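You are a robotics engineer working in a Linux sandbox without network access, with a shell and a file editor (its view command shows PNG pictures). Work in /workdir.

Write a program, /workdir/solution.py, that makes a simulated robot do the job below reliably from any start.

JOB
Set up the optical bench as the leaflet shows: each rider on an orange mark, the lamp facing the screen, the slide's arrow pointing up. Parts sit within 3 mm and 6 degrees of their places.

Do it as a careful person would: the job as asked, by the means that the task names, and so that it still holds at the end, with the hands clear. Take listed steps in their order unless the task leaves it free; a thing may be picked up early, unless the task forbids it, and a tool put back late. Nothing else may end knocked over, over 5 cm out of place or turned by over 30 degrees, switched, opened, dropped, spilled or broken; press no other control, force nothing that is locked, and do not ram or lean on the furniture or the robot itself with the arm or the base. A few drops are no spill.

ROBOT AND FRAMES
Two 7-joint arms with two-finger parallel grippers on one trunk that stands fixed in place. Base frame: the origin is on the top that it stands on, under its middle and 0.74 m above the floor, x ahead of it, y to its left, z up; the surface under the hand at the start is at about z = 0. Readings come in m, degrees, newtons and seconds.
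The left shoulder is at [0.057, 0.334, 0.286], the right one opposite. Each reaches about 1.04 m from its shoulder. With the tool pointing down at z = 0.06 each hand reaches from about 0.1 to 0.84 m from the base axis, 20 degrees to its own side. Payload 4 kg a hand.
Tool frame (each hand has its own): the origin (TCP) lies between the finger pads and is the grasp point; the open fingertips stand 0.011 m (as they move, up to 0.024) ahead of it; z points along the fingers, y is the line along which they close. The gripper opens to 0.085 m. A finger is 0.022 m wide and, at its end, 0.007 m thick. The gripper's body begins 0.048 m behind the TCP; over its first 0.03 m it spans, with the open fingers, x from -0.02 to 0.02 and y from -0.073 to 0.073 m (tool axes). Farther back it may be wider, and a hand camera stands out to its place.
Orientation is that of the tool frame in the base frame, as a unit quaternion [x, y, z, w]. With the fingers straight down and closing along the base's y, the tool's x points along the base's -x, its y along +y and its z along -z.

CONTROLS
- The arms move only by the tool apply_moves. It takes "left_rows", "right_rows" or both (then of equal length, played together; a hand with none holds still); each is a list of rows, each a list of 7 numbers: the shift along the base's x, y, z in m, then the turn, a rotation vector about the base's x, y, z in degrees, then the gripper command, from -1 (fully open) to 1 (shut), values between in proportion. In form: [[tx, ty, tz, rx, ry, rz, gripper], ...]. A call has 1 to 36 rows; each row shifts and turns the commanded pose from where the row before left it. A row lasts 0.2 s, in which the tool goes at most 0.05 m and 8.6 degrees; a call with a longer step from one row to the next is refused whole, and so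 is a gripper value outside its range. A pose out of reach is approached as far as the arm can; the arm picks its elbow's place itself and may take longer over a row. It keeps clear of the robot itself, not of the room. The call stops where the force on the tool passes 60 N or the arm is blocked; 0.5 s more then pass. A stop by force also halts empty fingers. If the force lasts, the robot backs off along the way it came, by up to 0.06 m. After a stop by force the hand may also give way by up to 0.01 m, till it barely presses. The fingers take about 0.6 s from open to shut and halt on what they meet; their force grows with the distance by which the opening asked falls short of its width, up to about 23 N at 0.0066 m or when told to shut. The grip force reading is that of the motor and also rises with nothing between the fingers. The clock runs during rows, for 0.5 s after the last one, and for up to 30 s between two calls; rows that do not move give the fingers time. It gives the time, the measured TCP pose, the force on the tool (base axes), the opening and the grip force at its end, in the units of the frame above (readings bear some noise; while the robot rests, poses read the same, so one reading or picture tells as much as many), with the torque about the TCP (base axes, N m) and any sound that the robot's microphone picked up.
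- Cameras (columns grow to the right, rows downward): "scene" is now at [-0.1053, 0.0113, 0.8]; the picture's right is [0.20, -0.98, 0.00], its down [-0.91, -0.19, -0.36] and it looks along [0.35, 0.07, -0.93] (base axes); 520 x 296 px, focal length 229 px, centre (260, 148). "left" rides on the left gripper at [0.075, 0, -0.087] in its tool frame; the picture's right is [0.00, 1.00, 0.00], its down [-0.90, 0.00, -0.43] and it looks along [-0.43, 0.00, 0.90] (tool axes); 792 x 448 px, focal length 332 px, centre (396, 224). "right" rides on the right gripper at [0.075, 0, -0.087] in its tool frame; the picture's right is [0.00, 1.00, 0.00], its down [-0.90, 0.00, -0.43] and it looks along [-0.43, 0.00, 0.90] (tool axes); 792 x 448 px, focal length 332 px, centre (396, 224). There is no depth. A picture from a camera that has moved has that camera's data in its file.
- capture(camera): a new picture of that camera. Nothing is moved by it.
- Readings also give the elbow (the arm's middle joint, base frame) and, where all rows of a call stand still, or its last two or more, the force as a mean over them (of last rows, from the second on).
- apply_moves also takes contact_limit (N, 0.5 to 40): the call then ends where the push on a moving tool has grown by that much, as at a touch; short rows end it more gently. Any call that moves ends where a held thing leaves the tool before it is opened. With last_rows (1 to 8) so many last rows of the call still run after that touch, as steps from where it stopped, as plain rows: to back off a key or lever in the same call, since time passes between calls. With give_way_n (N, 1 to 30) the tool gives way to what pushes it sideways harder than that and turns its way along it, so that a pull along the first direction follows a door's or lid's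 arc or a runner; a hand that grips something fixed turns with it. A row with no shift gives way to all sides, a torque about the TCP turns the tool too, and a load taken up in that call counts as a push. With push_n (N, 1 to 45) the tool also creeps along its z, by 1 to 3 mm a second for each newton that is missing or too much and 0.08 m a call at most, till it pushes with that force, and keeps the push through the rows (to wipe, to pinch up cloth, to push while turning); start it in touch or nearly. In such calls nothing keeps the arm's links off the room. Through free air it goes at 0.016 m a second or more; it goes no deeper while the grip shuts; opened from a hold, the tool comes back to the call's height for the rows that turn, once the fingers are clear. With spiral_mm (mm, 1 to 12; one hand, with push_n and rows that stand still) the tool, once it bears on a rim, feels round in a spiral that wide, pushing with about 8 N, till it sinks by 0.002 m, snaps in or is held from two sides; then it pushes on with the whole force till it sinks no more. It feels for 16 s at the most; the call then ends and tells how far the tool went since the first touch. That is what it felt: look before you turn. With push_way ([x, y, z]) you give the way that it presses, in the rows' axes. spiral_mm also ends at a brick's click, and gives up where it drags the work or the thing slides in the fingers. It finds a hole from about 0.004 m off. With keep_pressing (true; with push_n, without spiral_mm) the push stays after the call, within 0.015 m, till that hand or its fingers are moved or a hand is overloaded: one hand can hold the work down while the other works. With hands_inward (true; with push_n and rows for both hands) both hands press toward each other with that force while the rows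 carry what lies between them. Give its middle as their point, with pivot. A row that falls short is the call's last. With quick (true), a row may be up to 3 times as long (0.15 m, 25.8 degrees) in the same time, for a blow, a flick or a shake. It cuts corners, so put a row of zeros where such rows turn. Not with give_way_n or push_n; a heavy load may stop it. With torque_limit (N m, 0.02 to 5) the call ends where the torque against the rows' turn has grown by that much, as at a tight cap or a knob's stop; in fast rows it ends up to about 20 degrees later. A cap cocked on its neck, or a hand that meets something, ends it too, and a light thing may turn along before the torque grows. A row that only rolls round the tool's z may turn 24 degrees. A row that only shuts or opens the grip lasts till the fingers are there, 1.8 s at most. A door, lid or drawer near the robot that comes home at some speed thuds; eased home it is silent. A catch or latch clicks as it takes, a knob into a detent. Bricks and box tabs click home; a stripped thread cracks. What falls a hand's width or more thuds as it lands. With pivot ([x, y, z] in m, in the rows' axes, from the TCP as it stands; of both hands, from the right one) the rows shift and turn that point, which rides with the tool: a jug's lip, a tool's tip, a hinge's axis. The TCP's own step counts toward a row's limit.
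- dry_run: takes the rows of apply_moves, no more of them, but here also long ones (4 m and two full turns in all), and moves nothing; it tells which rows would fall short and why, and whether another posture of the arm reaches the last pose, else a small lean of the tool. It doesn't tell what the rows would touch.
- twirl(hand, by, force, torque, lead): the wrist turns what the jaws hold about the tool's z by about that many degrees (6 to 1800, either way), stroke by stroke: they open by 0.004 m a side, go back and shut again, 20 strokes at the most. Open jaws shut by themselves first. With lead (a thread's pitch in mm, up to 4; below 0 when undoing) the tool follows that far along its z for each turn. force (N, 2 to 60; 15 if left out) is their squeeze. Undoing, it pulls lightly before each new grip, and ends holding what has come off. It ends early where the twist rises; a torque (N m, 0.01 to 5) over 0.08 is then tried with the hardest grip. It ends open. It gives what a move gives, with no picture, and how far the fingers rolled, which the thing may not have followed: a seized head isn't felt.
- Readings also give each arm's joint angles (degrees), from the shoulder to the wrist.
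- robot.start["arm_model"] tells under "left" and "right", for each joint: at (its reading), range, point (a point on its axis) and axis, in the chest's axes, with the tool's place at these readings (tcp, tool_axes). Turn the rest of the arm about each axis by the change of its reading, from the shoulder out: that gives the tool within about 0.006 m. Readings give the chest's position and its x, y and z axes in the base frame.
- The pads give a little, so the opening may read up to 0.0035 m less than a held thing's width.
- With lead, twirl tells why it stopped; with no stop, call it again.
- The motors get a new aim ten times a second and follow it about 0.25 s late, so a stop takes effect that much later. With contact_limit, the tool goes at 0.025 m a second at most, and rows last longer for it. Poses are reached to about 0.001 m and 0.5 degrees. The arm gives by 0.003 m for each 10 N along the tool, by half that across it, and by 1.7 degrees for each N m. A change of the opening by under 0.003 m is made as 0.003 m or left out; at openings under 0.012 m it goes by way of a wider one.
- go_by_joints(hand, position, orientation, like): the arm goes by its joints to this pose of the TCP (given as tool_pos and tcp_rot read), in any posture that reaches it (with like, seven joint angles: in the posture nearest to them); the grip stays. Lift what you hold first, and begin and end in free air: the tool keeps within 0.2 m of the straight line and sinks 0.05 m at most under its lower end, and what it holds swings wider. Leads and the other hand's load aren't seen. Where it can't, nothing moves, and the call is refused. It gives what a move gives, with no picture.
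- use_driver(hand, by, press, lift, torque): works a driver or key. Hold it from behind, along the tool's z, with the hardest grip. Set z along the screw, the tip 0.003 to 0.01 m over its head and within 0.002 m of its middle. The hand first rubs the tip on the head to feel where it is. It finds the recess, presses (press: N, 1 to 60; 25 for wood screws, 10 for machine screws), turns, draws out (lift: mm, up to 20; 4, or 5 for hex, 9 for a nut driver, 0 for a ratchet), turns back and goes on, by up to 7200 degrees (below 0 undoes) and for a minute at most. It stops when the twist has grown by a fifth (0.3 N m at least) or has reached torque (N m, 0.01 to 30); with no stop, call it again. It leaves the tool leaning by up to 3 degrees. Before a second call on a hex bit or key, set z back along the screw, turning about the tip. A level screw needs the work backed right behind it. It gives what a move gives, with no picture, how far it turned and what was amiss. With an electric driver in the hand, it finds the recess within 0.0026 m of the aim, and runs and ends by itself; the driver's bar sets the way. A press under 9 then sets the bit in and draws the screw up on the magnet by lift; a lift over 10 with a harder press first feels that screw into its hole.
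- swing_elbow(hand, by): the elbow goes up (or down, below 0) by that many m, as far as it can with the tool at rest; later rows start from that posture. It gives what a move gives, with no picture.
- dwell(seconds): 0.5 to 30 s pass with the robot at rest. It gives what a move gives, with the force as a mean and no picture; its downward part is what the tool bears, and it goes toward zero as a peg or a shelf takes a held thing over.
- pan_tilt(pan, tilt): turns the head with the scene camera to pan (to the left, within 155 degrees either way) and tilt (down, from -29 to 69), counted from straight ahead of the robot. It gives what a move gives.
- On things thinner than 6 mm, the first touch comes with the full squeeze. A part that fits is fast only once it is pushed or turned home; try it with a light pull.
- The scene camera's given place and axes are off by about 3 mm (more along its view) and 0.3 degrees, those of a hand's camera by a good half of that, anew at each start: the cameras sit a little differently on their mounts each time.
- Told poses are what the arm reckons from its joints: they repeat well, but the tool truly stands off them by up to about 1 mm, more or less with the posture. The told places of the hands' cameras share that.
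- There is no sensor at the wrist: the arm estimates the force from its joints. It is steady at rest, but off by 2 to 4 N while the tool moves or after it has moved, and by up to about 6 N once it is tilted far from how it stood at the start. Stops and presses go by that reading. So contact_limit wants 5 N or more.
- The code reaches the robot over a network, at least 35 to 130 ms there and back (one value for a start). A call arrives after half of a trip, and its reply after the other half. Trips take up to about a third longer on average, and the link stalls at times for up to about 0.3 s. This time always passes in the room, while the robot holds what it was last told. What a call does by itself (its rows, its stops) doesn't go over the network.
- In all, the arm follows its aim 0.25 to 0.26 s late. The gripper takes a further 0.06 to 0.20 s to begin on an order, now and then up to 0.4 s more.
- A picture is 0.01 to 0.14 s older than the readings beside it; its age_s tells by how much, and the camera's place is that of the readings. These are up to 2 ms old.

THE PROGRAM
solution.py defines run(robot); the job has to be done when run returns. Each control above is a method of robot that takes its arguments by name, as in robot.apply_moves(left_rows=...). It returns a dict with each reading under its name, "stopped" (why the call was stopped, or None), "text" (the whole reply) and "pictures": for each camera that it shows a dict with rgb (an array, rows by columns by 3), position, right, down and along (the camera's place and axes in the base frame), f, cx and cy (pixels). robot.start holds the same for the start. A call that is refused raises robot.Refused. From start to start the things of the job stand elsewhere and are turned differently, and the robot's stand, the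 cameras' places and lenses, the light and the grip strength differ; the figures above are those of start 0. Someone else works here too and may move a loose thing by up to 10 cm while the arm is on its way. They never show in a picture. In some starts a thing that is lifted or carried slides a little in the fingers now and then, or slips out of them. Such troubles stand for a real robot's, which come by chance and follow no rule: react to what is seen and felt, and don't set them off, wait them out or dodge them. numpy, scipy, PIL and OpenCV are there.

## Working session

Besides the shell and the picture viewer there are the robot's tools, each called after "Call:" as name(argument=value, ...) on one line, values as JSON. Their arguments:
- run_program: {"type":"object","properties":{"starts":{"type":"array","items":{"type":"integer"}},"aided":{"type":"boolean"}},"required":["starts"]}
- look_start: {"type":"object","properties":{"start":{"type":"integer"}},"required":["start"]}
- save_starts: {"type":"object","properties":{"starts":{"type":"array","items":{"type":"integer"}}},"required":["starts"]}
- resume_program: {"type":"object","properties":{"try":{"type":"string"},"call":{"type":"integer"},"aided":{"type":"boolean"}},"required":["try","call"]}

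Start 0 reads:
clock: 0.0
left_tool_pos: [0.5169, 0.3031, 0.2798]
left_tcp_rot: [0.0, 1.0, 0.0, 0.0]
left_force: [0.0, 0.0, 0.0]
left_moment: [0.0, 0.0, 0.0]
left_width: 0.0852
left_gripper_force: 0.0
left_joint angles: [-36.9, 42.2, -77.5, 82.9, 41.1, 86.9, 140.9]
left_elbow: [0.2759, 0.5051, 0.6019]
right_tool_pos: [0.4509, -0.0901, 0.2619]
right_tcp_rot: [0.0, 1.0, 0.0, 0.0]
right_force: [0.0, 0.0, 0.0]
right_moment: [0.0, 0.0, 0.0]
right_width: 0.0852
right_gripper_force: 0.1
right_joint angles: [12.1, 25.5, -29.2, 85.7, 12.8, 72.1, 137.1]
right_elbow: [0.236, -0.2989, 0.6669]
chest position: [-0.0001, 0.0, 0.286]
chest axes: [[1.0, 0.0, 0.0], [0.0, 1.0, 0.0], [0.0, 0.0, 1.0]]
head pan, tilt: [11.7, 68.8]
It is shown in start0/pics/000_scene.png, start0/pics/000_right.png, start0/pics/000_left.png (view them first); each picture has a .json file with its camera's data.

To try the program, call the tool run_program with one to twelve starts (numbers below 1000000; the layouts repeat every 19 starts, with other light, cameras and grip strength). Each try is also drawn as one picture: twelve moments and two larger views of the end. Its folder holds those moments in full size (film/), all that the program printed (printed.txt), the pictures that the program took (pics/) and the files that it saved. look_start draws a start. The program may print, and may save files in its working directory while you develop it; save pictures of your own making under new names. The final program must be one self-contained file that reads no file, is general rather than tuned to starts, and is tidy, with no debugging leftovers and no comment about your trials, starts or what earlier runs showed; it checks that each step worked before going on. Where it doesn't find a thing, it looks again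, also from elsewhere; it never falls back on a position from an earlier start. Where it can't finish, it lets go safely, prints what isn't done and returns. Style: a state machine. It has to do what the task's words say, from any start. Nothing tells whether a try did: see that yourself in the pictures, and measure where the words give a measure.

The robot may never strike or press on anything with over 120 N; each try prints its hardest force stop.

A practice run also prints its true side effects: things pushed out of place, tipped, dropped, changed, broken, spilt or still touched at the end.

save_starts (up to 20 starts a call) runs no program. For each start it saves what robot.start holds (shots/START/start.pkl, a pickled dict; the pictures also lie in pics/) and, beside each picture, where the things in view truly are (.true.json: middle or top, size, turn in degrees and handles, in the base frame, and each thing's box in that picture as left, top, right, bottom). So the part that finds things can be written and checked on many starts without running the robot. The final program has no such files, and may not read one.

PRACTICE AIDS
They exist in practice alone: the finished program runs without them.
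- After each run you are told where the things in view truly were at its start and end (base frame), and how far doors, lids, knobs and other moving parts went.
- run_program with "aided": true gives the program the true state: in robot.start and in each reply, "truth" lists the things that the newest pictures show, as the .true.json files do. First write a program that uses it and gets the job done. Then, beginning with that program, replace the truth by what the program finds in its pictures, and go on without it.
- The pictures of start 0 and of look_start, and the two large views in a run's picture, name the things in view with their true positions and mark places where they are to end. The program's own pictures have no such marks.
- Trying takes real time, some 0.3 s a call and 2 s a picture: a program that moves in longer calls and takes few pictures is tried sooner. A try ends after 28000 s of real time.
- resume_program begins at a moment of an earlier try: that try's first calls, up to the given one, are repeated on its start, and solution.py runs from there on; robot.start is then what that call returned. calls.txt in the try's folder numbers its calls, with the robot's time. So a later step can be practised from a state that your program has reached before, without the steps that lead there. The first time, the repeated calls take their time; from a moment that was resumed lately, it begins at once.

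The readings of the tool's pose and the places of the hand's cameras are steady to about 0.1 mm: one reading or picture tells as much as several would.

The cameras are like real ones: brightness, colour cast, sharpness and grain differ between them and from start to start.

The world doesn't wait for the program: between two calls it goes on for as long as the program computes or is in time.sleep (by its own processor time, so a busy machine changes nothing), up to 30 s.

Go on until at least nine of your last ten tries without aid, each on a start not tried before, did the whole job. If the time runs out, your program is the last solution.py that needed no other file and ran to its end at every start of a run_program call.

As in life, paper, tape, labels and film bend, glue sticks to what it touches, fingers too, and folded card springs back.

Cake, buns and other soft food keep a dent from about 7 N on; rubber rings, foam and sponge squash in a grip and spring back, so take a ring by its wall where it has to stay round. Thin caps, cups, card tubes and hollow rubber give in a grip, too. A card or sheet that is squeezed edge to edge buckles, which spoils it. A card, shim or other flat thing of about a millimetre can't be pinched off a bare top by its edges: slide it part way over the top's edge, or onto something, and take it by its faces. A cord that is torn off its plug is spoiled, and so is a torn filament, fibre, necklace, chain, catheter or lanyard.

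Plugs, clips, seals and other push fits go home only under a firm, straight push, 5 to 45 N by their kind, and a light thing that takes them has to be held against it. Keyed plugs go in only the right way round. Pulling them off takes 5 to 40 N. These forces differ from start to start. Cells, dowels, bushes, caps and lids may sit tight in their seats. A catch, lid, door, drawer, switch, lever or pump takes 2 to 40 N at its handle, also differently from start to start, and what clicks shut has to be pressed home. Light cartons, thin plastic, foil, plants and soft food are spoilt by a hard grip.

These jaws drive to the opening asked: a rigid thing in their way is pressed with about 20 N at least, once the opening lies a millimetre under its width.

```bash
cd /workdir && ls -laR . | head -50 && cat start0/pics/*.json
```

```text
.:
total 16
drwxr-xr-x  4 agent agent 4096 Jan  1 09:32 .
drwxr-xr-x 22 root  root  4096 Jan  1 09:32 ..
drwxr-xr-x  2 agent agent 4096 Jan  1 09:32 pics
drwxr-xr-x  3 agent agent 4096 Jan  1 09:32 start0

./pics:
total 8
drwxr-xr-x 2 agent agent 4096 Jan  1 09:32 .
drwxr-xr-x 4 agent agent 4096 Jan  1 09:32 ..

./start0:
total 12
drwxr-xr-x 3 agent agent 4096 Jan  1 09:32 .
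drwxr-xr-x 4 agent agent 4096 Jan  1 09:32 ..
drwxr-xr-x 2 agent agent 4096 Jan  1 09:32 pics

./start0/pics:
total 1204
drwxr-xr-x 2 agent agent   4096 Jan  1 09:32 .
drwxr-xr-x 3 agent agent   4096 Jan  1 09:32 ..
-rw-r--r-- 1 agent agent    193 Jan  1  1970 000_left.json
-rw-r--r-- 1 agent agent 498558 Jan  1  1970 000_left.png
-rw-r--r-- 1 agent agent    193 Jan  1  1970 000_right.json
-rw-r--r-- 1 agent agent 461264 Jan  1  1970 000_right.png
-rw-r--r-- 1 agent agent    194 Jan  1  1970 000_scene.json
-rw-r--r-- 1 agent agent 245977 Jan  1  1970 000_scene.png
{"position": [0.4421, 0.3024, 0.3663], "right": [-0.001, 1.0, -0.0001], "down": [0.9024, 0.0009, 0.431], "along": [0.431, 0.0002, -0.9024], "f": 331.8, "cx": 396.0, "cy": 224.0, "age_s": 0.046}{"position": [0.376, -0.0896, 0.3489], "right": [-0.0002, 1.0, -0.0], "down": [0.9028, 0.0001, 0.4299], "along": [0.4299, 0.0001, -0.9028], "f": 331.8, "cx": 396.0, "cy": 224.0, "age_s": 0.054}{"position": [-0.1053, 0.0113, 0.8], "right": [0.202, -0.9794, 0.0], "down": [-0.9128, -0.1883, -0.3624], "along": [0.3549, 0.0732, -0.932], "f": 228.7, "cx": 260.0, "cy": 148.0, "age_s": 0.028}
```

View /workdir/start0/pics/000_scene.png

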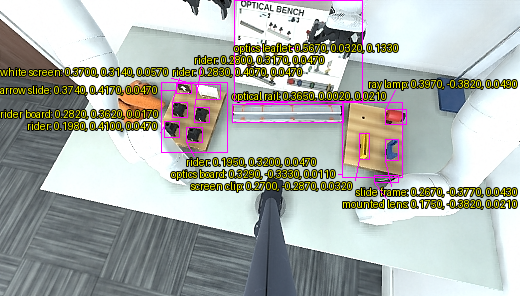

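View /workdir/start0/pics/000_right.png

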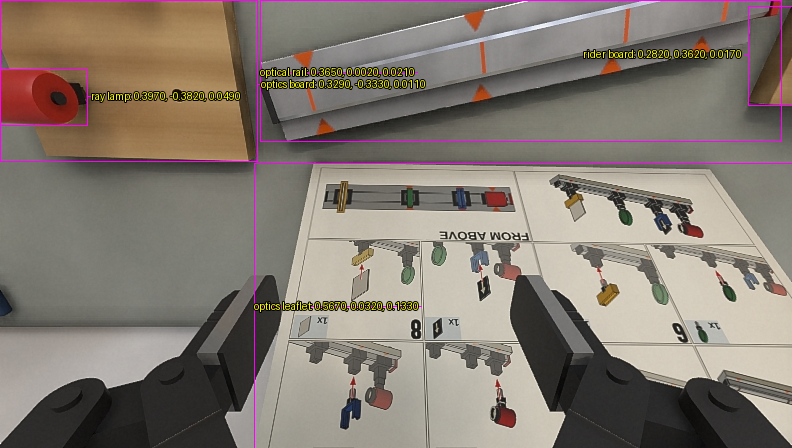

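View /workdir/start0/pics/000_left.png

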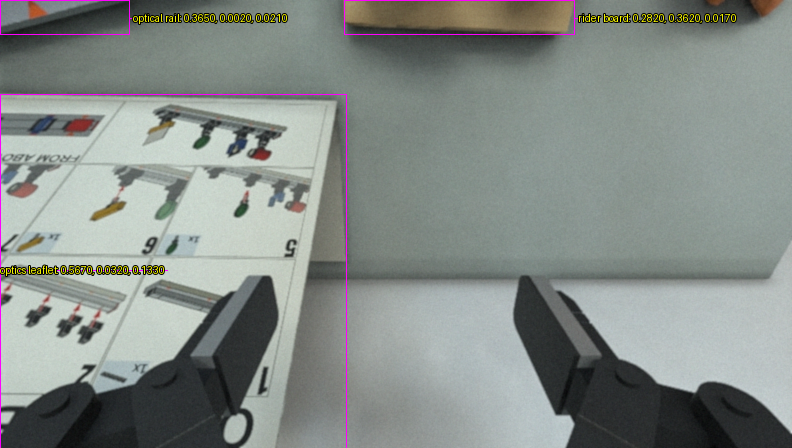

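Call:
save_starts(starts=[0,1,2,3,4,5,6,7,8,9,10,11,12,13,14,15,16,17,18])

```text
shots/0: start.pkl, pics/000_scene.true.json, pics/000_right.true.json, pics/000_left.true.json
shots/1: start.pkl, pics/000_scene.true.json, pics/000_right.true.json, pics/000_left.true.json
shots/2: start.pkl, pics/000_scene.true.json, pics/000_right.true.json, pics/000_left.true.json
shots/3: start.pkl, pics/000_scene.true.json, pics/000_right.true.json, pics/000_left.true.json
shots/4: start.pkl, pics/000_scene.true.json, pics/000_right.true.json, pics/000_left.true.json
shots/5: start.pkl, pics/000_scene.true.json, pics/000_right.true.json, pics/000_left.true.json
shots/6: start.pkl, pics/000_scene.true.json, pics/000_right.true.json, pics/000_left.true.json
shots/7: start.pkl, pics/000_scene.true.json, pics/000_right.true.json, pics/000_left.true.json
shots/8: start.pkl, pics/000_scene.true.json, pics/000_right.true.json, pics/000_left.true.json
shots/9: start.pkl, pics/000_scene.true.json, pics/000_right.true.json, pics/000_left.true.json
shots/10: start.pkl, pics/000_scene.true.json, pics/000_right.true.json, pics/000_left.true.json
shots/11: start.pkl, pics/000_scene.true.json, pics/000_right.true.json, pics/000_left.true.json
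shots/12: start.pkl, pics/000_scene.true.json, pics/000_right.true.json, pics/000_left.true.json
shots/13: start.pkl, pics/000_scene.true.json, pics/000_right.true.json, pics/000_left.true.json
shots/14: start.pkl, pics/000_scene.true.json, pics/000_right.true.json, pics/000_left.true.json
shots/15: start.pkl, pics/000_scene.true.json, pics/000_right.true.json, pics/000_left.true.json
shots/16: start.pkl, pics/000_scene.true.json, pics/000_right.true.json, pics/000_left.true.json
shots/17: start.pkl, pics/000_scene.true.json, pics/000_right.true.json, pics/000_left.true.json
shots/18: start.pkl, pics/000_scene.true.json, pics/000_right.true.json, pics/000_left.true.json
```

Call:
look_start(start=1)

```text
clock: 0.0
left_tool_pos: [0.4685, 0.2763, 0.3079]
left_tcp_rot: [0.0, 1.0, 0.0, 0.001]
left_force: [0.0, 0.0, 0.0]
left_moment: [0.0, 0.0, 0.0]
left_width: 0.0853
left_gripper_force: 0.1
left_joint angles: [-36.5, 28.4, -68.6, 87.8, 26.6, 81.8, 146.5]
left_elbow: [0.211, 0.4541, 0.6593]
right_tool_pos: [0.4456, -0.1163, 0.2795]
right_tcp_rot: [0.001, 1.0, 0.0, 0.002]
right_force: [0.0, 0.0, 0.0]
right_moment: [0.0, 0.0, 0.0]
right_width: 0.0853
right_gripper_force: 0.0
right_joint angles: [4.7, 23.4, -35.7, 86.9, 14.1, 74.0, 137.9]
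right_elbow: [0.224, -0.3231, 0.673]
chest position: [0.0, 0.0001, 0.2859]
chest axes: [[1.0, -0.0004, 0.0], [0.0004, 1.0, 0.0], [0.0, 0.0, 1.0]]
head pan, tilt: [-1.0, 63.6]
pictures: runs/002_start1/pics/000_scene.png, runs/002_start1/pics/000_right.png, runs/002_start1/pics/000_left.png
```

```bash
cd /workdir && ls -R shots/0; cat shots/0/pics/000_scene.true.json; echo; python -c "
import pickle
d=pickle.load(open('shots/0/start.pkl','rb'))
for k,v in d.items():
    if k!='pictures': print(k, v)
for k,v in d['pictures'].items():
    print(k,{a:(b if a!='rgb' else b.shape) for a,b in v.items()})
"; nproc; free -g; python -V; pip list 2>/dev/null
```

```text
shots/0:
pics
start.pkl

shots/0/pics:
000_left.json
000_left.png
000_left.true.json
000_right.json
000_right.png
000_right.true.json
000_scene.json
000_scene.png
000_scene.true.json
{"time_s": 0.0, "things": [{"name": "optical rail", "centre": [0.365, 0.002, 0.021], "size": [0.42, 0.07, 0.042], "yaw": -79.0, "tilt": 0, "foot_top_z": [0.0, 0.042], "box": [232, 104, 343, 122]}, {"name": "rider", "centre": [0.198, 0.41, 0.047], "size": [0.04, 0.044, 0.05], "yaw": -92.0, "tilt": 0, "foot_top_z": [0.022, 0.072], "box": [164, 121, 179, 137]}, {"name": "rider", "centre": [0.195, 0.32, 0.047], "size": [0.04, 0.044, 0.05], "yaw": -92.0, "tilt": 0, "foot_top_z": [0.022, 0.072], "box": [186, 127, 202, 142]}, {"name": "rider", "centre": [0.283, 0.407, 0.047], "size": [0.04, 0.044, 0.05], "yaw": -92.0, "tilt": 0, "foot_top_z": [0.022, 0.072], "box": [172, 102, 187, 117]}, {"name": "rider", "centre": [0.28, 0.317, 0.047], "size": [0.04, 0.044, 0.05], "yaw": -92.0, "tilt": 0, "foot_top_z": [0.022, 0.072], "box": [194, 107, 209, 122]}, {"name": "ray lamp", "centre": [0.397, -0.382, 0.049], "size": [0.056, 0.04, 0.089], "yaw": -92.0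, "tilt": 0, "foot_top_z": [0.004, 0.093], "box": [385, 109, 406, 124]}, {"name": "slide frame", "centre": [0.267, -0.377, 0.043], "size": [0.018, 0.06, 0.078], "yaw": -92.0, "tilt": 0, "foot_top_z": [0.004, 0.082], "box": [385, 139, 398, 160]}, {"name": "mounted lens", "centre": [0.175, -0.382, 0.021], "size": [0.018, 0.056, 0.097], "yaw": -161.0, "tilt": 70, "foot_top_z": [-0.023, 0.064], "box": [374, 175, 398, 182]}, {"name": "screen clip", "centre": [0.27, -0.287, 0.032], "size": [0.018, 0.09, 0.056], "yaw": -92.0, "tilt": 0, "foot_top_z": [0.004, 0.06], "box": [359, 133, 369, 159]}, {"name": "arrow slide", "centre": [0.374, 0.417, 0.047], "size": [0.05, 0.003, 0.05], "yaw": -92.0, "tilt": 0, "foot_top_z": [0.022, 0.072], "box": [176, 83, 191, 93]}, {"name": "white screen", "centre": [0.37, 0.314, 0.057], "size": [0.08, 0.003, 0.07], "yaw": -92.0, "tilt": 0, "foot_top_z": [0.022, 0.092], "box": [196, 84, 220, 99]}, {"name": "optics leaflet", "centre": [0.567, 0.032, 0.133], "size": [0.42, 0.193, 0.265], "yaw": -91.0, "tilt": 0, "foot_top_z": [0.0, 0.265], "box": [234, 0, 362, 101]}, {"name": "rider board", "centre": [0.282, 0.362, 0.017], "size": [0.2, 0.26, 0.034], "yaw": -92.0, "tilt": 0, "foot_top_z": [0.0, 0.034], "box": [161, 82, 227, 152]}, {"name": "optics board", "centre": [0.329, -0.333, 0.011], "size": [0.2, 0.26, 0.022], "yaw": -92.0, "tilt": 0, "foot_top_z": [0.0, 0.022], "box": [342, 102, 402, 177]}]}
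stopped None
text clock: 0.0
left_tool_pos: [0.5169, 0.3031, 0.2798]
left_tcp_rot: [0.0, 1.0, 0.0, 0.0]
left_force: [0.0, 0.0, 0.0]
left_moment: [0.0, 0.0, 0.0]
left_width: 0.0852
left_gripper_force: 0.0
left_joint angles: [-36.9, 42.2, -77.5, 82.9, 41.1, 86.9, 140.9]
left_elbow: [0.2759, 0.5051, 0.6019]
right_tool_pos: [0.4509, -0.0901, 0.2619]
right_tcp_rot: [0.0, 1.0, 0.0, 0.0]
right_force: [0.0, 0.0, 0.0]
right_moment: [0.0, 0.0, 0.0]
right_width: 0.0852
right_gripper_force: 0.1
right_joint angles: [12.1, 25.5, -29.2, 85.7, 12.8, 72.1, 137.1]
right_elbow: [0.236, -0.2989, 0.6669]
chest position: [-0.0001, 0.0, 0.286]
chest axes: [[1.0, 0.0, 0.0], [0.0, 1.0, 0.0], [0.0, 0.0, 1.0]]
head pan, tilt: [11.7, 68.8]
clock 0.0
left_tool_pos [0.5169, 0.3031, 0.2798]
left_tcp_rot [0.0, 1.0, 0.0, 0.0]
left_force [0.0, 0.0, 0.0]
left_moment [0.0, 0.0, 0.0]
left_width 0.0852
left_gripper_force 0.0
left_joint angles [-36.9, 42.2, -77.5, 82.9, 41.1, 86.9, 140.9]
left_elbow [0.2759, 0.5051, 0.6019]
right_tool_pos [0.4509, -0.0901, 0.2619]
right_tcp_rot [0.0, 1.0, 0.0, 0.0]
right_force [0.0, 0.0, 0.0]
right_moment [0.0, 0.0, 0.0]
right_width 0.0852
right_gripper_force 0.1
right_joint angles [12.1, 25.5, -29.2, 85.7, 12.8, 72.1, 137.1]
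right_elbow [0.236, -0.2989, 0.6669]
chest position [-0.0001, 0.0, 0.286]
chest axes [[1.0, 0.0, 0.0], [0.0, 1.0, 0.0], [0.0, 0.0, 1.0]]
head pan, tilt [11.7, 68.8]
arm_model {'left': {'at': [-36.91, 42.18, -77.52, 82.93, 41.06, 86.94, 140.87], 'range': [[-175.0, 175.0], [-126.0, 126.0], [-175.0, 175.0], [2.0, 145.0], [-175.0, 175.0], [-117.0, 117.0], [-175.0, 175.0]], 'point': [[0.06, 0.33, -0.1283], [0.0568, 0.3343, 0.0], [0.1659, 0.4242, 0.1559], [0.276, 0.5052, 0.316], [0.4347, 0.3701, 0.3092], [0.5167, 0.3033, 0.3036], [0.5167, 0.3032, 0.1361]], 'axis': [[0.0, 0.0, -1.0], [-0.6006, 0.7995, 0.0], [0.5369, 0.4033, 0.741], [0.4486, 0.6074, -0.6556], [0.7752, -0.6296, -0.0528], [0.6304, 0.7762, 0.0004], [0.0006, 0.0, -1.0]], 'slides': [False, False, False, False, False, False, False], 'tcp': [0.5168, 0.3032, -0.0059], 'tool_axes': [[-1.0, -0.0008, -0.0006], [-0.0008, 1.0, 0.0], [0.0006, 0.0, -1.0]]}, 'right': {'at': [12.13, 25.53, -29.18, 85.72, 12.75, 72.08, 137.13], 'range': [[-175.0, 175.0], [-126.0, 126.0], [-175.0, 175.0], [2.0, 145.0], [-175.0, 175.0], [-117.0, 117.0], [-175.0, 175.0]], 'point': [[0.06, -0.33, -0.1283], [0.0611, -0.3353, 0.0], [0.1511, -0.3224, 0.1899], [0.2359, -0.2985, 0.381], [0.3773, -0.1588, 0.3182], [0.451, -0.0901, 0.2856], [0.4509, -0.09, 0.1181]], 'axis': [[0.0, 0.0, 1.0], [-0.2101, 0.9777, 0.0], [-0.4214, -0.0906, -0.9023], [-0.6136, 0.7611, 0.2102], [-0.6973, -0.6472, 0.308], [-0.6802, 0.733, 0.0002], [0.0003, 0.0001, 1.0]], 'slides': [False, False, False, False, False, False, False], 'tcp': [0.4508, -0.09, -0.0239], 'tool_axes': [[-1.0, 0.0001, 0.0003], [0.0001, 1.0, -0.0001], [-0.0003, -0.0001, -1.0]]}}
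scene {'position': array([-0.1053,  0.0113,  0.8   ]), 'right': array([ 0.202 , -0.9794,  0.    ]), 'down': array([-0.9128, -0.1883, -0.3624]), 'along': array([ 0.3549,  0.0732, -0.932 ]), 'f': 228.7, 'cx': 260.0, 'cy': 148.0, 'age_s': 0.028, 'rgb': (296, 520, 3)}
right {'position': array([ 0.376 , -0.0896,  0.3489]), 'right': array([-2.e-04,  1.e+00, -0.e+00]), 'down': array([9.028e-01, 1.000e-04, 4.299e-01]), 'along': array([ 4.299e-01,  1.000e-04, -9.028e-01]), 'f': 331.8, 'cx': 396.0, 'cy': 224.0, 'age_s': 0.054, 'rgb': (448, 792, 3)}
left {'position': array([0.4421, 0.3024, 0.3663]), 'right': array([-1.e-03,  1.e+00, -1.e-04]), 'down': array([9.024e-01, 9.000e-04, 4.310e-01]), 'along': array([ 4.310e-01,  2.000e-04, -9.024e-01]), 'f': 331.8, 'cx': 396.0, 'cy': 224.0, 'age_s': 0.046, 'rgb': (448, 792, 3)}
2
               total        used        free      shared  buff/cache   available
Mem:               3           0           3           0           0           3
Swap:              0           0           0
Python 3.13.15
```

View /workdir/runs/002_start1/pics/000_scene.png

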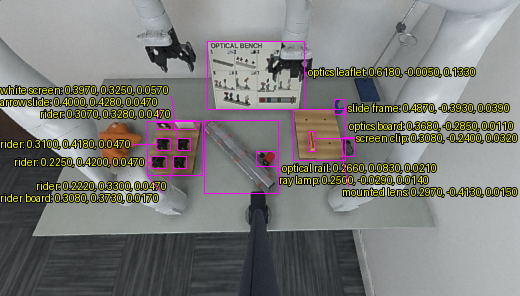

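```bash
cd /workdir && cat > tab.py <<'E'
import json,sys
for s in range(19):
    print('--- start',s)
    seen={}
    for c in ['scene','left','right']:
        d=json.load(open(f'shots/{s}/pics/000_{c}.true.json'))
        for t in d['things']:
            seen.setdefault((t['name'],tuple(t['centre'])),t)
    for t in seen.values():
        ex={k:v for k,v in t.items() if k not in('name','centre','size','yaw','tilt','foot_top_z','box')}
        print(f"{t['name']:15s}",t['centre'],t['size'],'yaw',t['yaw'],'tilt',t['tilt'],t['foot_top_z'],ex or '')
E
python tab.py
```

```text
--- start 0
optical rail    [0.365, 0.002, 0.021] [0.42, 0.07, 0.042] yaw -79.0 tilt 0 [0.0, 0.042] 
rider           [0.198, 0.41, 0.047] [0.04, 0.044, 0.05] yaw -92.0 tilt 0 [0.022, 0.072] 
rider           [0.195, 0.32, 0.047] [0.04, 0.044, 0.05] yaw -92.0 tilt 0 [0.022, 0.072] 
rider           [0.283, 0.407, 0.047] [0.04, 0.044, 0.05] yaw -92.0 tilt 0 [0.022, 0.072] 
rider           [0.28, 0.317, 0.047] [0.04, 0.044, 0.05] yaw -92.0 tilt 0 [0.022, 0.072] 
ray lamp        [0.397, -0.382, 0.049] [0.056, 0.04, 0.089] yaw -92.0 tilt 0 [0.004, 0.093] 
slide frame     [0.267, -0.377, 0.043] [0.018, 0.06, 0.078] yaw -92.0 tilt 0 [0.004, 0.082] 
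mounted lens    [0.175, -0.382, 0.021] [0.018, 0.056, 0.097] yaw -161.0 tilt 70 [-0.023, 0.064] 
screen clip     [0.27, -0.287, 0.032] [0.018, 0.09, 0.056] yaw -92.0 tilt 0 [0.004, 0.06] 
arrow slide     [0.374, 0.417, 0.047] [0.05, 0.003, 0.05] yaw -92.0 tilt 0 [0.022, 0.072] 
white screen    [0.37, 0.314, 0.057] [0.08, 0.003, 0.07] yaw -92.0 tilt 0 [0.022, 0.092] 
optics leaflet  [0.567, 0.032, 0.133] [0.42, 0.193, 0.265] yaw -91.0 tilt 0 [0.0, 0.265] 
rider board     [0.282, 0.362, 0.017] [0.2, 0.26, 0.034] yaw -92.0 tilt 0 [0.0, 0.034] 
optics board    [0.329, -0.333, 0.011] [0.2, 0.26, 0.022] yaw -92.0 tilt 0 [0.0, 0.022] 
--- start 1
optical rail    [0.266, 0.083, 0.021] [0.42, 0.07, 0.042] yaw -138.0 tilt 0 [0.0, 0.042] 
rider           [0.225, 0.42, 0.047] [0.04, 0.044, 0.05] yaw -92.0 tilt 0 [0.022, 0.072] 
rider           [0.222, 0.33, 0.047] [0.04, 0.044, 0.05] yaw -92.0 tilt 0 [0.022, 0.072] 
rider           [0.31, 0.418, 0.047] [0.04, 0.044, 0.05] yaw -92.0 tilt 0 [0.022, 0.072] 
rider           [0.307, 0.328, 0.047] [0.04, 0.044, 0.05] yaw -92.0 tilt 0 [0.022, 0.072] 
ray lamp        [0.25, -0.029, 0.014] [0.056, 0.04, 0.089] yaw 146.0 tilt 77 [-0.015, 0.044] 
slide frame     [0.487, -0.393, 0.039] [0.018, 0.06, 0.078] yaw -79.0 tilt 0 [0.0, 0.078] 
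mounted lens    [0.297, -0.413, 0.015] [0.018, 0.056, 0.097] yaw -89.0 tilt 83 [-0.011, 0.041] 
screen clip     [0.308, -0.24, 0.032] [0.018, 0.09, 0.056] yaw -90.0 tilt 0 [0.004, 0.06] 
arrow slide     [0.4, 0.428, 0.047] [0.05, 0.003, 0.05] yaw -92.0 tilt 0 [0.022, 0.072] 
white screen    [0.397, 0.325, 0.057] [0.08, 0.003, 0.07] yaw -92.0 tilt 0 [0.022, 0.092] 
optics leaflet  [0.618, -0.005, 0.133] [0.42, 0.193, 0.265] yaw -91.0 tilt 0 [0.0, 0.265] 
optics board    [0.368, -0.285, 0.011] [0.2, 0.26, 0.022] yaw -90.0 tilt 0 [0.0, 0.022] 
rider board     [0.308, 0.373, 0.017] [0.2, 0.26, 0.034] yaw -92.0 tilt 0 [0.0, 0.034] 
--- start 2
optical rail    [0.238, 0.004, 0.021] [0.42, 0.07, 0.042] yaw -92.0 tilt 0 [0.0, 0.042] 
rider           [0.222, 0.389, 0.047] [0.04, 0.044, 0.05] yaw -91.0 tilt 0 [0.022, 0.072] 
rider           [0.22, 0.299, 0.047] [0.04, 0.044, 0.05] yaw -91.0 tilt 0 [0.022, 0.072] 
rider           [0.307, 0.387, 0.047] [0.04, 0.044, 0.05] yaw -91.0 tilt 0 [0.022, 0.072] 
rider           [0.305, 0.297, 0.047] [0.04, 0.044, 0.05] yaw -91.0 tilt 0 [0.022, 0.072] 
slide frame     [0.202, -0.38, 0.043] [0.018, 0.06, 0.078] yaw -93.0 tilt 0 [0.004, 0.082] 
mounted lens    [0.336, -0.296, 0.053] [0.018, 0.056, 0.097] yaw -93.0 tilt 0 [0.004, 0.101] 
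screen clip     [0.206, -0.29, 0.032] [0.018, 0.09, 0.056] yaw -93.0 tilt 0 [0.004, 0.06] 
arrow slide     [0.397, 0.399, 0.047] [0.05, 0.003, 0.05] yaw -91.0 tilt 0 [0.022, 0.072] 
white screen    [0.395, 0.296, 0.057] [0.08, 0.003, 0.07] yaw -91.0 tilt 0 [0.022, 0.092] 
optics leaflet  [0.512, 0.007, 0.133] [0.42, 0.193, 0.265] yaw -87.0 tilt 0 [0.0, 0.265] 
rider board     [0.306, 0.342, 0.017] [0.2, 0.26, 0.034] yaw -91.0 tilt 0 [0.0, 0.034] 
optics board    [0.264, -0.338, 0.011] [0.2, 0.26, 0.022] yaw -93.0 tilt 0 [0.0, 0.022] 
--- start 3
optical rail    [0.378, 0.049, 0.021] [0.42, 0.07, 0.042] yaw -84.0 tilt 0 [0.0, 0.042] 
rider           [0.232, 0.429, 0.047] [0.04, 0.044, 0.05] yaw -81.0 tilt 0 [0.022, 0.072] 
rider           [0.246, 0.34, 0.047] [0.04, 0.044, 0.05] yaw -81.0 tilt 0 [0.022, 0.072] 
rider           [0.316, 0.442, 0.047] [0.04, 0.044, 0.05] yaw -81.0 tilt 0 [0.022, 0.072] 
rider           [0.33, 0.353, 0.047] [0.04, 0.044, 0.05] yaw -81.0 tilt 0 [0.022, 0.072] 
ray lamp        [0.279, -0.373, 0.035] [0.056, 0.04, 0.089] yaw 180.0 tilt 73 [0.003, 0.067] 
slide frame     [0.354, -0.393, 0.039] [0.018, 0.06, 0.078] yaw 143.0 tilt 0 [0.0, 0.078] 
mounted lens    [0.554, -0.221, 0.008] [0.018, 0.056, 0.097] yaw 83.0 tilt 93 [-0.003, 0.02] 
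screen clip     [0.308, -0.24, 0.032] [0.018, 0.09, 0.056] yaw -90.0 tilt 0 [0.004, 0.06] 
arrow slide     [0.403, 0.469, 0.047] [0.05, 0.003, 0.05] yaw -81.0 tilt 0 [0.022, 0.072] 
white screen    [0.419, 0.367, 0.057] [0.08, 0.003, 0.07] yaw -81.0 tilt 0 [0.022, 0.092] 
optics leaflet  [0.591, 0.153, 0.133] [0.42, 0.193, 0.265] yaw -91.0 tilt 0 [0.0, 0.265] 
rider board     [0.323, 0.398, 0.017] [0.2, 0.26, 0.034] yaw -81.0 tilt 0 [0.0, 0.034] 
optics board    [0.368, -0.285, 0.011] [0.2, 0.26, 0.022] yaw -90.0 tilt 0 [0.0, 0.022] Traceback (most recent call last):
  File "/workdir/tab.py", line 11, in <module>
    print(f"{t['name']:15s}",t['centre'],t['size'],'yaw',t['yaw'],'tilt',t['tilt'],t['foot_top_z'],ex or '')
                                         ~^^^^^^^^
KeyError: 'size'
```

```bash
cd /workdir && python -c "
from PIL import Image
import pickle
ims=[Image.fromarray(pickle.load(open(f'shots/{s}/start.pkl','rb'))['pictures']['scene']['rgb']) for s in range(19)]
print([i.size for i in ims])
for k in range(2):
    W=Image.new('RGB',(520*3,296*4))
    for i,im in enumerate(ims[k*12:k*12+12]): W.paste(im,((i%3)*520,(i//3)*296))
    W.save(f'pics/scenes{k}.png')
"
```

```text
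[(520, 296), (520, 296), (520, 296), (520, 296), (520, 296), (520, 296), (520, 296), (520, 296), (520, 296), (520, 296), (520, 296), (520, 296), (520, 296), (520, 296), (520, 296), (520, 296), (520, 296), (520, 296), (520, 296)]
```

```bash
cd /workdir && cat > tab.py <<'E'
import json,sys
for s in range(3,19):
    print('--- start',s)
    seen={}
    for c in ['scene','left','right']:
        d=json.load(open(f'shots/{s}/pics/000_{c}.true.json'))
        for t in d['things']:
            seen.setdefault((t['name'],str(t.get('centre'))),t)
    nr=0
    for t in seen.values():
        if 'size' not in t: print('   ??',t); continue
        if t['name']=='rider' and t['foot_top_z']==[0.022,0.072]:
            nr+=1; continue
        ex={k:v for k,v in t.items() if k not in('name','centre','size','yaw','tilt','foot_top_z','box')}
        print(f"{t['name']:15s}",t['centre'],'y',t['yaw'],'t',t['tilt'],t['foot_top_z'] if t['tilt'] or t['name'] in('ray lamp','slide frame','mounted lens','screen clip') else '',ex or '')
    print('riders',nr)
E
python tab.py
```

```text
--- start 3
optical rail    [0.378, 0.049, 0.021] y -84.0 t 0  
ray lamp        [0.279, -0.373, 0.035] y 180.0 t 73 [0.003, 0.067] 
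slide frame     [0.354, -0.393, 0.039] y 143.0 t 0 [0.0, 0.078] 
mounted lens    [0.554, -0.221, 0.008] y 83.0 t 93 [-0.003, 0.02] 
screen clip     [0.308, -0.24, 0.032] y -90.0 t 0 [0.004, 0.06] 
arrow slide     [0.403, 0.469, 0.047] y -81.0 t 0  
white screen    [0.419, 0.367, 0.057] y -81.0 t 0  
optics leaflet  [0.591, 0.153, 0.133] y -91.0 t 0  
rider board     [0.323, 0.398, 0.017] y -81.0 t 0  
optics board    [0.368, -0.285, 0.011] y -90.0 t 0  
   ?? {'name': 'orange t-shirt', 'centre': [0.338, 0.657, 0.026], 'corners': [[0.345, 0.523, 0.029], [0.453, 0.692, 0.003], [0.325, 0.806, 0.008], [0.214, 0.623, 0.006]], 'top_z': 0.08, 'own_corners': [[0.283, 0.634, 0.006], [0.309, 0.681, 0.002], [0.347, 0.623, 0.001], [0.337, 0.803, 0.007]], 'lies_open': 0.2, 'neck': [0.378, 0.695, 0.002], 'box': [92, 106, 145, 158]}
riders 4
--- start 4
optical rail    [0.298, 0.054, 0.021] y -127.0 t 0  
ray lamp        [0.459, -0.334, 0.05] y -7.0 t 90 [0.022, 0.078] 
slide frame     [0.308, -0.33, 0.043] y -90.0 t 0 [0.004, 0.082] 
mounted lens    [0.438, -0.24, 0.053] y -90.0 t 0 [0.004, 0.101] 
screen clip     [0.308, -0.24, 0.032] y -90.0 t 0 [0.004, 0.06] 
arrow slide     [0.377, 0.452, 0.047] y -81.0 t 0  
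white screen    [0.393, 0.351, 0.057] y -81.0 t 0  
optics leaflet  [0.602, 0.124, 0.133] y -90.0 t 0  
rider board     [0.297, 0.381, 0.017] y -81.0 t 0  
optics board    [0.368, -0.285, 0.011] y -90.0 t 0  
   ?? {'name': 'orange t-shirt', 'centre': [0.338, 0.657, 0.026], 'corners': [[0.345, 0.523, 0.029], [0.453, 0.692, 0.003], [0.325, 0.806, 0.008], [0.214, 0.623, 0.006]], 'top_z': 0.08, 'own_corners': [[0.283, 0.634, 0.006], [0.309, 0.681, 0.002], [0.347, 0.623, 0.001], [0.337, 0.803, 0.007]], 'lies_open': 0.2, 'neck': [0.378, 0.695, 0.002], 'box': [89, 103, 139, 153]}
riders 4
--- start 5
optical rail    [0.286, 0.093, 0.021] y 43.0 t 0  
ray lamp        [0.383, -0.347, 0.049] y -92.0 t 2 [0.003, 0.094] 
slide frame     [0.253, -0.342, 0.043] y -92.0 t 0 [0.004, 0.082] 
mounted lens    [0.423, -0.223, 0.041] y -89.0 t 64 [-0.006, 0.087] 
screen clip     [0.257, -0.252, 0.032] y -92.0 t 0 [0.004, 0.06] 
arrow slide     [0.384, 0.459, 0.047] y -90.0 t 0  
white screen    [0.385, 0.356, 0.057] y -90.0 t 0  
rider board     [0.295, 0.401, 0.017] y -90.0 t 0  
optics leaflet  [0.581, 0.013, 0.133] y -90.0 t 0  
   ?? {'name': 'orange t-shirt', 'centre': [0.288, 0.657, 0.026], 'corners': [[0.295, 0.523, 0.029], [0.403, 0.692, 0.003], [0.275, 0.806, 0.008], [0.164, 0.623, 0.006]], 'top_z': 0.08, 'own_corners': [[0.233, 0.634, 0.006], [0.259, 0.681, 0.002], [0.297, 0.623, 0.001], [0.287, 0.803, 0.007]], 'lies_open': 0.2, 'neck': [0.328, 0.695, 0.002], 'box': [135, 88, 187, 122]}
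optics board    [0.315, -0.299, 0.011] y -92.0 t 0  
riders 4
--- start 6
optical rail    [0.291, 0.048, 0.021] y 62.0 t 0  
ray lamp        [0.388, -0.332, 0.049] y -90.0 t 0 [0.004, 0.093] 
slide frame     [0.258, -0.33, 0.043] y -90.0 t 0 [0.004, 0.082] 
mounted lens    [0.393, -0.496, 0.008] y -157.0 t 93 [-0.003, 0.02] 
screen clip     [0.258, -0.24, 0.032] y -90.0 t 0 [0.004, 0.06] 
arrow slide     [0.365, 0.428, 0.047] y -90.0 t 0  
white screen    [0.365, 0.325, 0.057] y -90.0 t 0  
optics leaflet  [0.571, 0.152, 0.133] y -94.0 t 0  
rider board     [0.275, 0.371, 0.017] y -90.0 t 0  
optics board    [0.318, -0.285, 0.011] y -90.0 t 0  
   ?? {'name': 'orange t-shirt', 'centre': [0.288, 0.657, 0.026], 'corners': [[0.295, 0.523, 0.029], [0.403, 0.692, 0.003], [0.275, 0.806, 0.008], [0.164, 0.623, 0.006]], 'top_z': 0.08, 'own_corners': [[0.233, 0.634, 0.006], [0.259, 0.681, 0.002], [0.297, 0.623, 0.001], [0.287, 0.803, 0.007]], 'lies_open': 0.2, 'neck': [0.328, 0.695, 0.002], 'box': [34, 138, 112, 183]}
riders 4
--- start 7
optical rail    [0.21, -0.052, 0.021] y -65.0 t 0  
ray lamp        [0.402, -0.432, 0.049] y -90.0 t 2 [0.003, 0.094] 
slide frame     [0.193, -0.45, 0.039] y -75.0 t 0 [0.0, 0.078] 
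mounted lens    [0.402, -0.342, 0.053] y -90.0 t 0 [0.004, 0.101] 
screen clip     [0.272, -0.342, 0.032] y -90.0 t 0 [0.004, 0.06] 
arrow slide     [0.497, 0.342, 0.047] y -90.0 t 0  
white screen    [0.497, 0.239, 0.057] y -90.0 t 0  
optics leaflet  [0.576, -0.07, 0.133] y -90.0 t 0  
optics board    [0.332, -0.387, 0.011] y -90.0 t 0  
rider board     [0.407, 0.283, 0.017] y -90.0 t 0  
riders 4
--- start 8
optical rail    [0.284, 0.043, 0.021] y 126.0 t 0  
ray lamp        [0.382, -0.36, 0.05] y -82.0 t 90 [0.022, 0.078] 
slide frame     [0.327, -0.318, 0.043] y -83.0 t 0 [0.004, 0.082] 
mounted lens    [0.485, -0.344, 0.03] y -84.0 t 93 [0.019, 0.042] 
screen clip     [0.328, -0.228, 0.032] y -90.0 t 0 [0.004, 0.06] 
arrow slide     [0.383, 0.463, 0.047] y -80.0 t 0  
white screen    [0.4, 0.362, 0.057] y -80.0 t 0  
rider board     [0.304, 0.391, 0.017] y -80.0 t 0  
optics leaflet  [0.619, 0.12, 0.133] y -93.0 t 0  
optics board    [0.387, -0.273, 0.011] y -90.0 t 0  
riders 4
--- start 9
optical rail    [0.215, 0.045, 0.021] y 105.0 t 0  
ray lamp        [0.443, -0.367, 0.035] y 54.0 t 74 [0.004, 0.067] 
slide frame     [0.258, -0.33, 0.043] y -90.0 t 0 [0.004, 0.082] 
mounted lens    [0.388, -0.24, 0.053] y -90.0 t 0 [0.004, 0.101] 
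screen clip     [0.258, -0.24, 0.032] y -90.0 t 0 [0.004, 0.06] 
arrow slide     [0.429, 0.442, 0.047] y -94.0 t 0  
white screen    [0.423, 0.339, 0.057] y -94.0 t 0  
optics leaflet  [0.581, 0.051, 0.133] y -90.0 t 0  
rider board     [0.336, 0.389, 0.017] y -94.0 t 0  
optics board    [0.318, -0.285, 0.011] y -90.0 t 0  
riders 4
--- start 10
optical rail    [0.285, 0.031, 0.021] y -46.0 t 0  
ray lamp        [0.436, -0.316, 0.049] y -91.0 t 0 [0.004, 0.093] 
slide frame     [0.288, -0.376, 0.039] y -157.0 t 0 [0.0, 0.078] 
mounted lens    [0.383, -0.339, 0.03] y 111.0 t 93 [0.019, 0.042] 
screen clip     [0.308, -0.223, 0.032] y -91.0 t 0 [0.004, 0.06] 
arrow slide     [0.382, 0.437, 0.047] y -79.0 t 0  
white screen    [0.402, 0.336, 0.057] y -79.0 t 0  
optics leaflet  [0.589, 0.068, 0.133] y -88.0 t 0  
optics board    [0.367, -0.269, 0.011] y -91.0 t 0  
rider board     [0.305, 0.362, 0.017] y -79.0 t 0  
riders 4
--- start 11
optical rail    [0.259, 0.022, 0.021] y 128.0 t 0  
ray lamp        [0.444, -0.335, 0.049] y -83.0 t 0 [0.004, 0.093] 
slide frame     [0.315, -0.35, 0.043] y -83.0 t 0 [0.004, 0.082] 
mounted lens    [0.492, -0.161, 0.021] y 42.0 t 70 [-0.023, 0.064] 
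screen clip     [0.303, -0.26, 0.032] y -83.0 t 0 [0.004, 0.06] 
arrow slide     [0.559, 0.464, 0.047] y -85.0 t 0  
white screen    [0.569, 0.362, 0.057] y -85.0 t 0  
optics leaflet  [0.627, 0.048, 0.133] y -88.0 t 0  
optics board    [0.368, -0.297, 0.011] y -83.0 t 0  
rider board     [0.475, 0.398, 0.017] y -85.0 t 0  
riders 4
--- start 12
optical rail    [0.327, -0.002, 0.021] y -76.0 t 0  
ray lamp        [0.389, -0.392, 0.049] y -83.0 t 2 [0.003, 0.094] 
slide frame     [0.443, -0.247, 0.039] y 89.0 t 0 [0.0, 0.078] 
mounted lens    [0.378, -0.302, 0.053] y -83.0 t 0 [0.004, 0.101] 
screen clip     [0.249, -0.319, 0.032] y -83.0 t 0 [0.004, 0.06] 
arrow slide     [0.371, 0.412, 0.047] y -88.0 t 0  
white screen    [0.374, 0.309, 0.057] y -88.0 t 0  
optics leaflet  [0.547, 0.03, 0.133] y -86.0 t 0  
rider board     [0.283, 0.352, 0.017] y -88.0 t 0  
optics board    [0.314, -0.356, 0.011] y -83.0 t 0  
   ?? {'name': 'orange t-shirt', 'centre': [0.288, 0.607, 0.026], 'corners': [[0.295, 0.473, 0.029], [0.402, 0.642, 0.003], [0.275, 0.756, 0.008], [0.164, 0.573, 0.006]], 'top_z': 0.08, 'own_corners': [[0.233, 0.584, 0.006], [0.258, 0.631, 0.002], [0.297, 0.573, 0.001], [0.286, 0.753, 0.007]], 'lies_open': 0.2, 'neck': [0.327, 0.645, 0.002], 'box': [121, 83, 167, 127]}
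riders 4
--- start 13
optical rail    [0.31, 0.062, 0.021] y 48.0 t 0  
ray lamp        [0.462, -0.341, 0.049] y -75.0 t 0 [0.004, 0.093] 
slide frame     [0.278, -0.228, 0.039] y -108.0 t 0 [0.0, 0.078] 
mounted lens    [0.314, -0.428, 0.03] y -165.0 t 93 [0.018, 0.043] 
screen clip     [0.313, -0.285, 0.032] y -75.0 t 0 [0.004, 0.06] 
arrow slide     [0.439, 0.436, 0.047] y -88.0 t 0  
white screen    [0.443, 0.333, 0.057] y -88.0 t 0  
optics leaflet  [0.622, 0.052, 0.133] y -90.0 t 0  
rider board     [0.351, 0.374, 0.017] y -88.0 t 0  
optics board    [0.382, -0.314, 0.011] y -75.0 t 0  
   ?? {'name': 'orange t-shirt', 'centre': [0.338, 0.657, 0.026], 'corners': [[0.345, 0.523, 0.029], [0.453, 0.692, 0.003], [0.325, 0.806, 0.008], [0.214, 0.623, 0.006]], 'top_z': 0.08, 'own_corners': [[0.283, 0.634, 0.006], [0.309, 0.681, 0.002], [0.347, 0.623, 0.001], [0.337, 0.803, 0.007]], 'lies_open': 0.2, 'neck': [0.378, 0.695, 0.002], 'box': [85, 118, 134, 163]}
riders 4
--- start 14
optical rail    [0.344, 0.054, 0.021] y -85.0 t 0  
ray lamp        [0.443, -0.339, 0.049] y -88.0 t 2 [0.003, 0.094] 
slide frame     [0.313, -0.342, 0.043] y -88.0 t 0 [0.004, 0.082] 
mounted lens    [0.425, -0.142, 0.015] y 3.0 t 83 [-0.011, 0.041] 
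screen clip     [0.31, -0.252, 0.032] y -88.0 t 0 [0.004, 0.06] 
arrow slide     [0.391, 0.466, 0.047] y -83.0 t 0  
white screen    [0.403, 0.364, 0.057] y -83.0 t 0  
optics leaflet  [0.634, 0.098, 0.133] y -90.0 t 0  
rider board     [0.308, 0.398, 0.017] y -83.0 t 0  
optics board    [0.372, -0.295, 0.011] y -88.0 t 0  
   ?? {'name': 'orange t-shirt', 'centre': [0.338, 0.657, 0.026], 'corners': [[0.345, 0.523, 0.029], [0.452, 0.692, 0.003], [0.325, 0.806, 0.008], [0.214, 0.623, 0.006]], 'top_z': 0.08, 'own_corners': [[0.283, 0.634, 0.006], [0.308, 0.681, 0.002], [0.347, 0.623, 0.001], [0.336, 0.803, 0.007]], 'lies_open': 0.2, 'neck': [0.377, 0.695, 0.002], 'box': [129, 111, 151, 142]}
riders 4
--- start 15
optical rail    [0.22, 0.06, 0.021] y 60.0 t 0  
ray lamp        [0.344, -0.404, 0.014] y 103.0 t 77 [-0.015, 0.044] 
slide frame     [0.186, -0.391, 0.039] y 39.0 t 0 [0.0, 0.078] 
mounted lens    [0.396, -0.224, 0.053] y -89.0 t 0 [0.004, 0.101] 
screen clip     [0.266, -0.227, 0.032] y -89.0 t 0 [0.004, 0.06] 
arrow slide     [0.457, 0.445, 0.047] y -90.0 t 0  
white screen    [0.457, 0.342, 0.057] y -90.0 t 0  
rider board     [0.367, 0.388, 0.017] y -90.0 t 0  
optics leaflet  [0.583, 0.05, 0.133] y -90.0 t 0  
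optics board    [0.327, -0.271, 0.011] y -89.0 t 0  
   ?? {'name': 'orange t-shirt', 'centre': [0.288, 0.657, 0.026], 'corners': [[0.295, 0.523, 0.029], [0.403, 0.692, 0.003], [0.275, 0.806, 0.008], [0.164, 0.623, 0.006]], 'top_z': 0.08, 'own_corners': [[0.233, 0.634, 0.006], [0.259, 0.681, 0.002], [0.297, 0.623, 0.001], [0.287, 0.803, 0.007]], 'lies_open': 0.2, 'neck': [0.328, 0.695, 0.002], 'box': [116, 125, 169, 154]}
riders 4
--- start 16
optical rail    [0.356, 0.043, 0.021] y -106.0 t 0  
ray lamp        [0.438, -0.332, 0.049] y -90.0 t 0 [0.004, 0.093] 
slide frame     [0.308, -0.33, 0.043] y -90.0 t 0 [0.004, 0.082] 
mounted lens    [0.438, -0.24, 0.053] y -90.0 t 0 [0.004, 0.101] 
screen clip     [0.31, -0.394, 0.028] y -143.0 t 0 [0.0, 0.056] 
arrow slide     [0.505, 0.464, 0.047] y -87.0 t 0  
white screen    [0.511, 0.361, 0.057] y -87.0 t 0  
optics leaflet  [0.619, 0.065, 0.133] y -88.0 t 0  
rider board     [0.418, 0.401, 0.017] y -87.0 t 0  
optics board    [0.368, -0.285, 0.011] y -90.0 t 0  
riders 4
--- start 17
optical rail    [0.279, 0.124, 0.021] y -18.0 t 0  
ray lamp        [0.442, -0.218, 0.049] y -95.0 t 2 [0.003, 0.094] 
slide frame     [0.312, -0.206, 0.043] y -95.0 t 0 [0.004, 0.082] 
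mounted lens    [0.45, -0.128, 0.053] y -95.0 t 0 [0.004, 0.101] 
screen clip     [0.441, -0.277, 0.028] y 88.0 t 14 [-0.001, 0.057] 
arrow slide     [0.395, 0.507, 0.047] y -90.0 t 0  
white screen    [0.395, 0.404, 0.057] y -90.0 t 0  
rider board     [0.305, 0.449, 0.017] y -90.0 t 0  
optics board    [0.376, -0.167, 0.011] y -95.0 t 0  
   ?? {'name': 'orange t-shirt', 'centre': [0.338, 0.757, 0.026], 'corners': [[0.345, 0.623, 0.029], [0.453, 0.792, 0.003], [0.325, 0.906, 0.008], [0.214, 0.723, 0.006]], 'top_z': 0.08, 'own_corners': [[0.283, 0.734, 0.006], [0.309, 0.781, 0.002], [0.347, 0.723, 0.001], [0.337, 0.903, 0.007]], 'lies_open': 0.2, 'neck': [0.378, 0.795, 0.002], 'box': [114, 87, 137, 124]}
optics leaflet  [0.619, 0.23, 0.133] y -93.0 t 0  
riders 4
--- start 18
optical rail    [0.224, -0.005, 0.021] y -68.0 t 0  
ray lamp        [0.388, -0.381, 0.049] y -90.0 t 2 [0.003, 0.094] 
slide frame     [0.38, -0.178, 0.03] y 35.0 t 90 [0.0, 0.06] 
mounted lens    [0.284, -0.476, 0.008] y -170.0 t 93 [-0.003, 0.02] 
screen clip     [0.456, -0.339, 0.028] y -150.0 t 0 [0.0, 0.056] 
arrow slide     [0.364, 0.382, 0.047] y -96.0 t 0  
white screen    [0.352, 0.279, 0.057] y -96.0 t 0  
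optics leaflet  [0.561, 0.051, 0.133] y -88.0 t 0  
rider board     [0.268, 0.334, 0.017] y -96.0 t 0  
optics board    [0.318, -0.335, 0.011] y -90.0 t 0  
   ?? {'name': 'orange t-shirt', 'centre': [0.288, 0.607, 0.026], 'corners': [[0.295, 0.473, 0.029], [0.403, 0.642, 0.003], [0.275, 0.756, 0.008], [0.164, 0.573, 0.006]], 'top_z': 0.08, 'own_corners': [[0.233, 0.584, 0.006], [0.259, 0.631, 0.002], [0.297, 0.573, 0.001], [0.287, 0.753, 0.007]], 'lies_open': 0.2, 'neck': [0.328, 0.645, 0.002], 'box': [57, 164, 124, 215]}
riders 4
```

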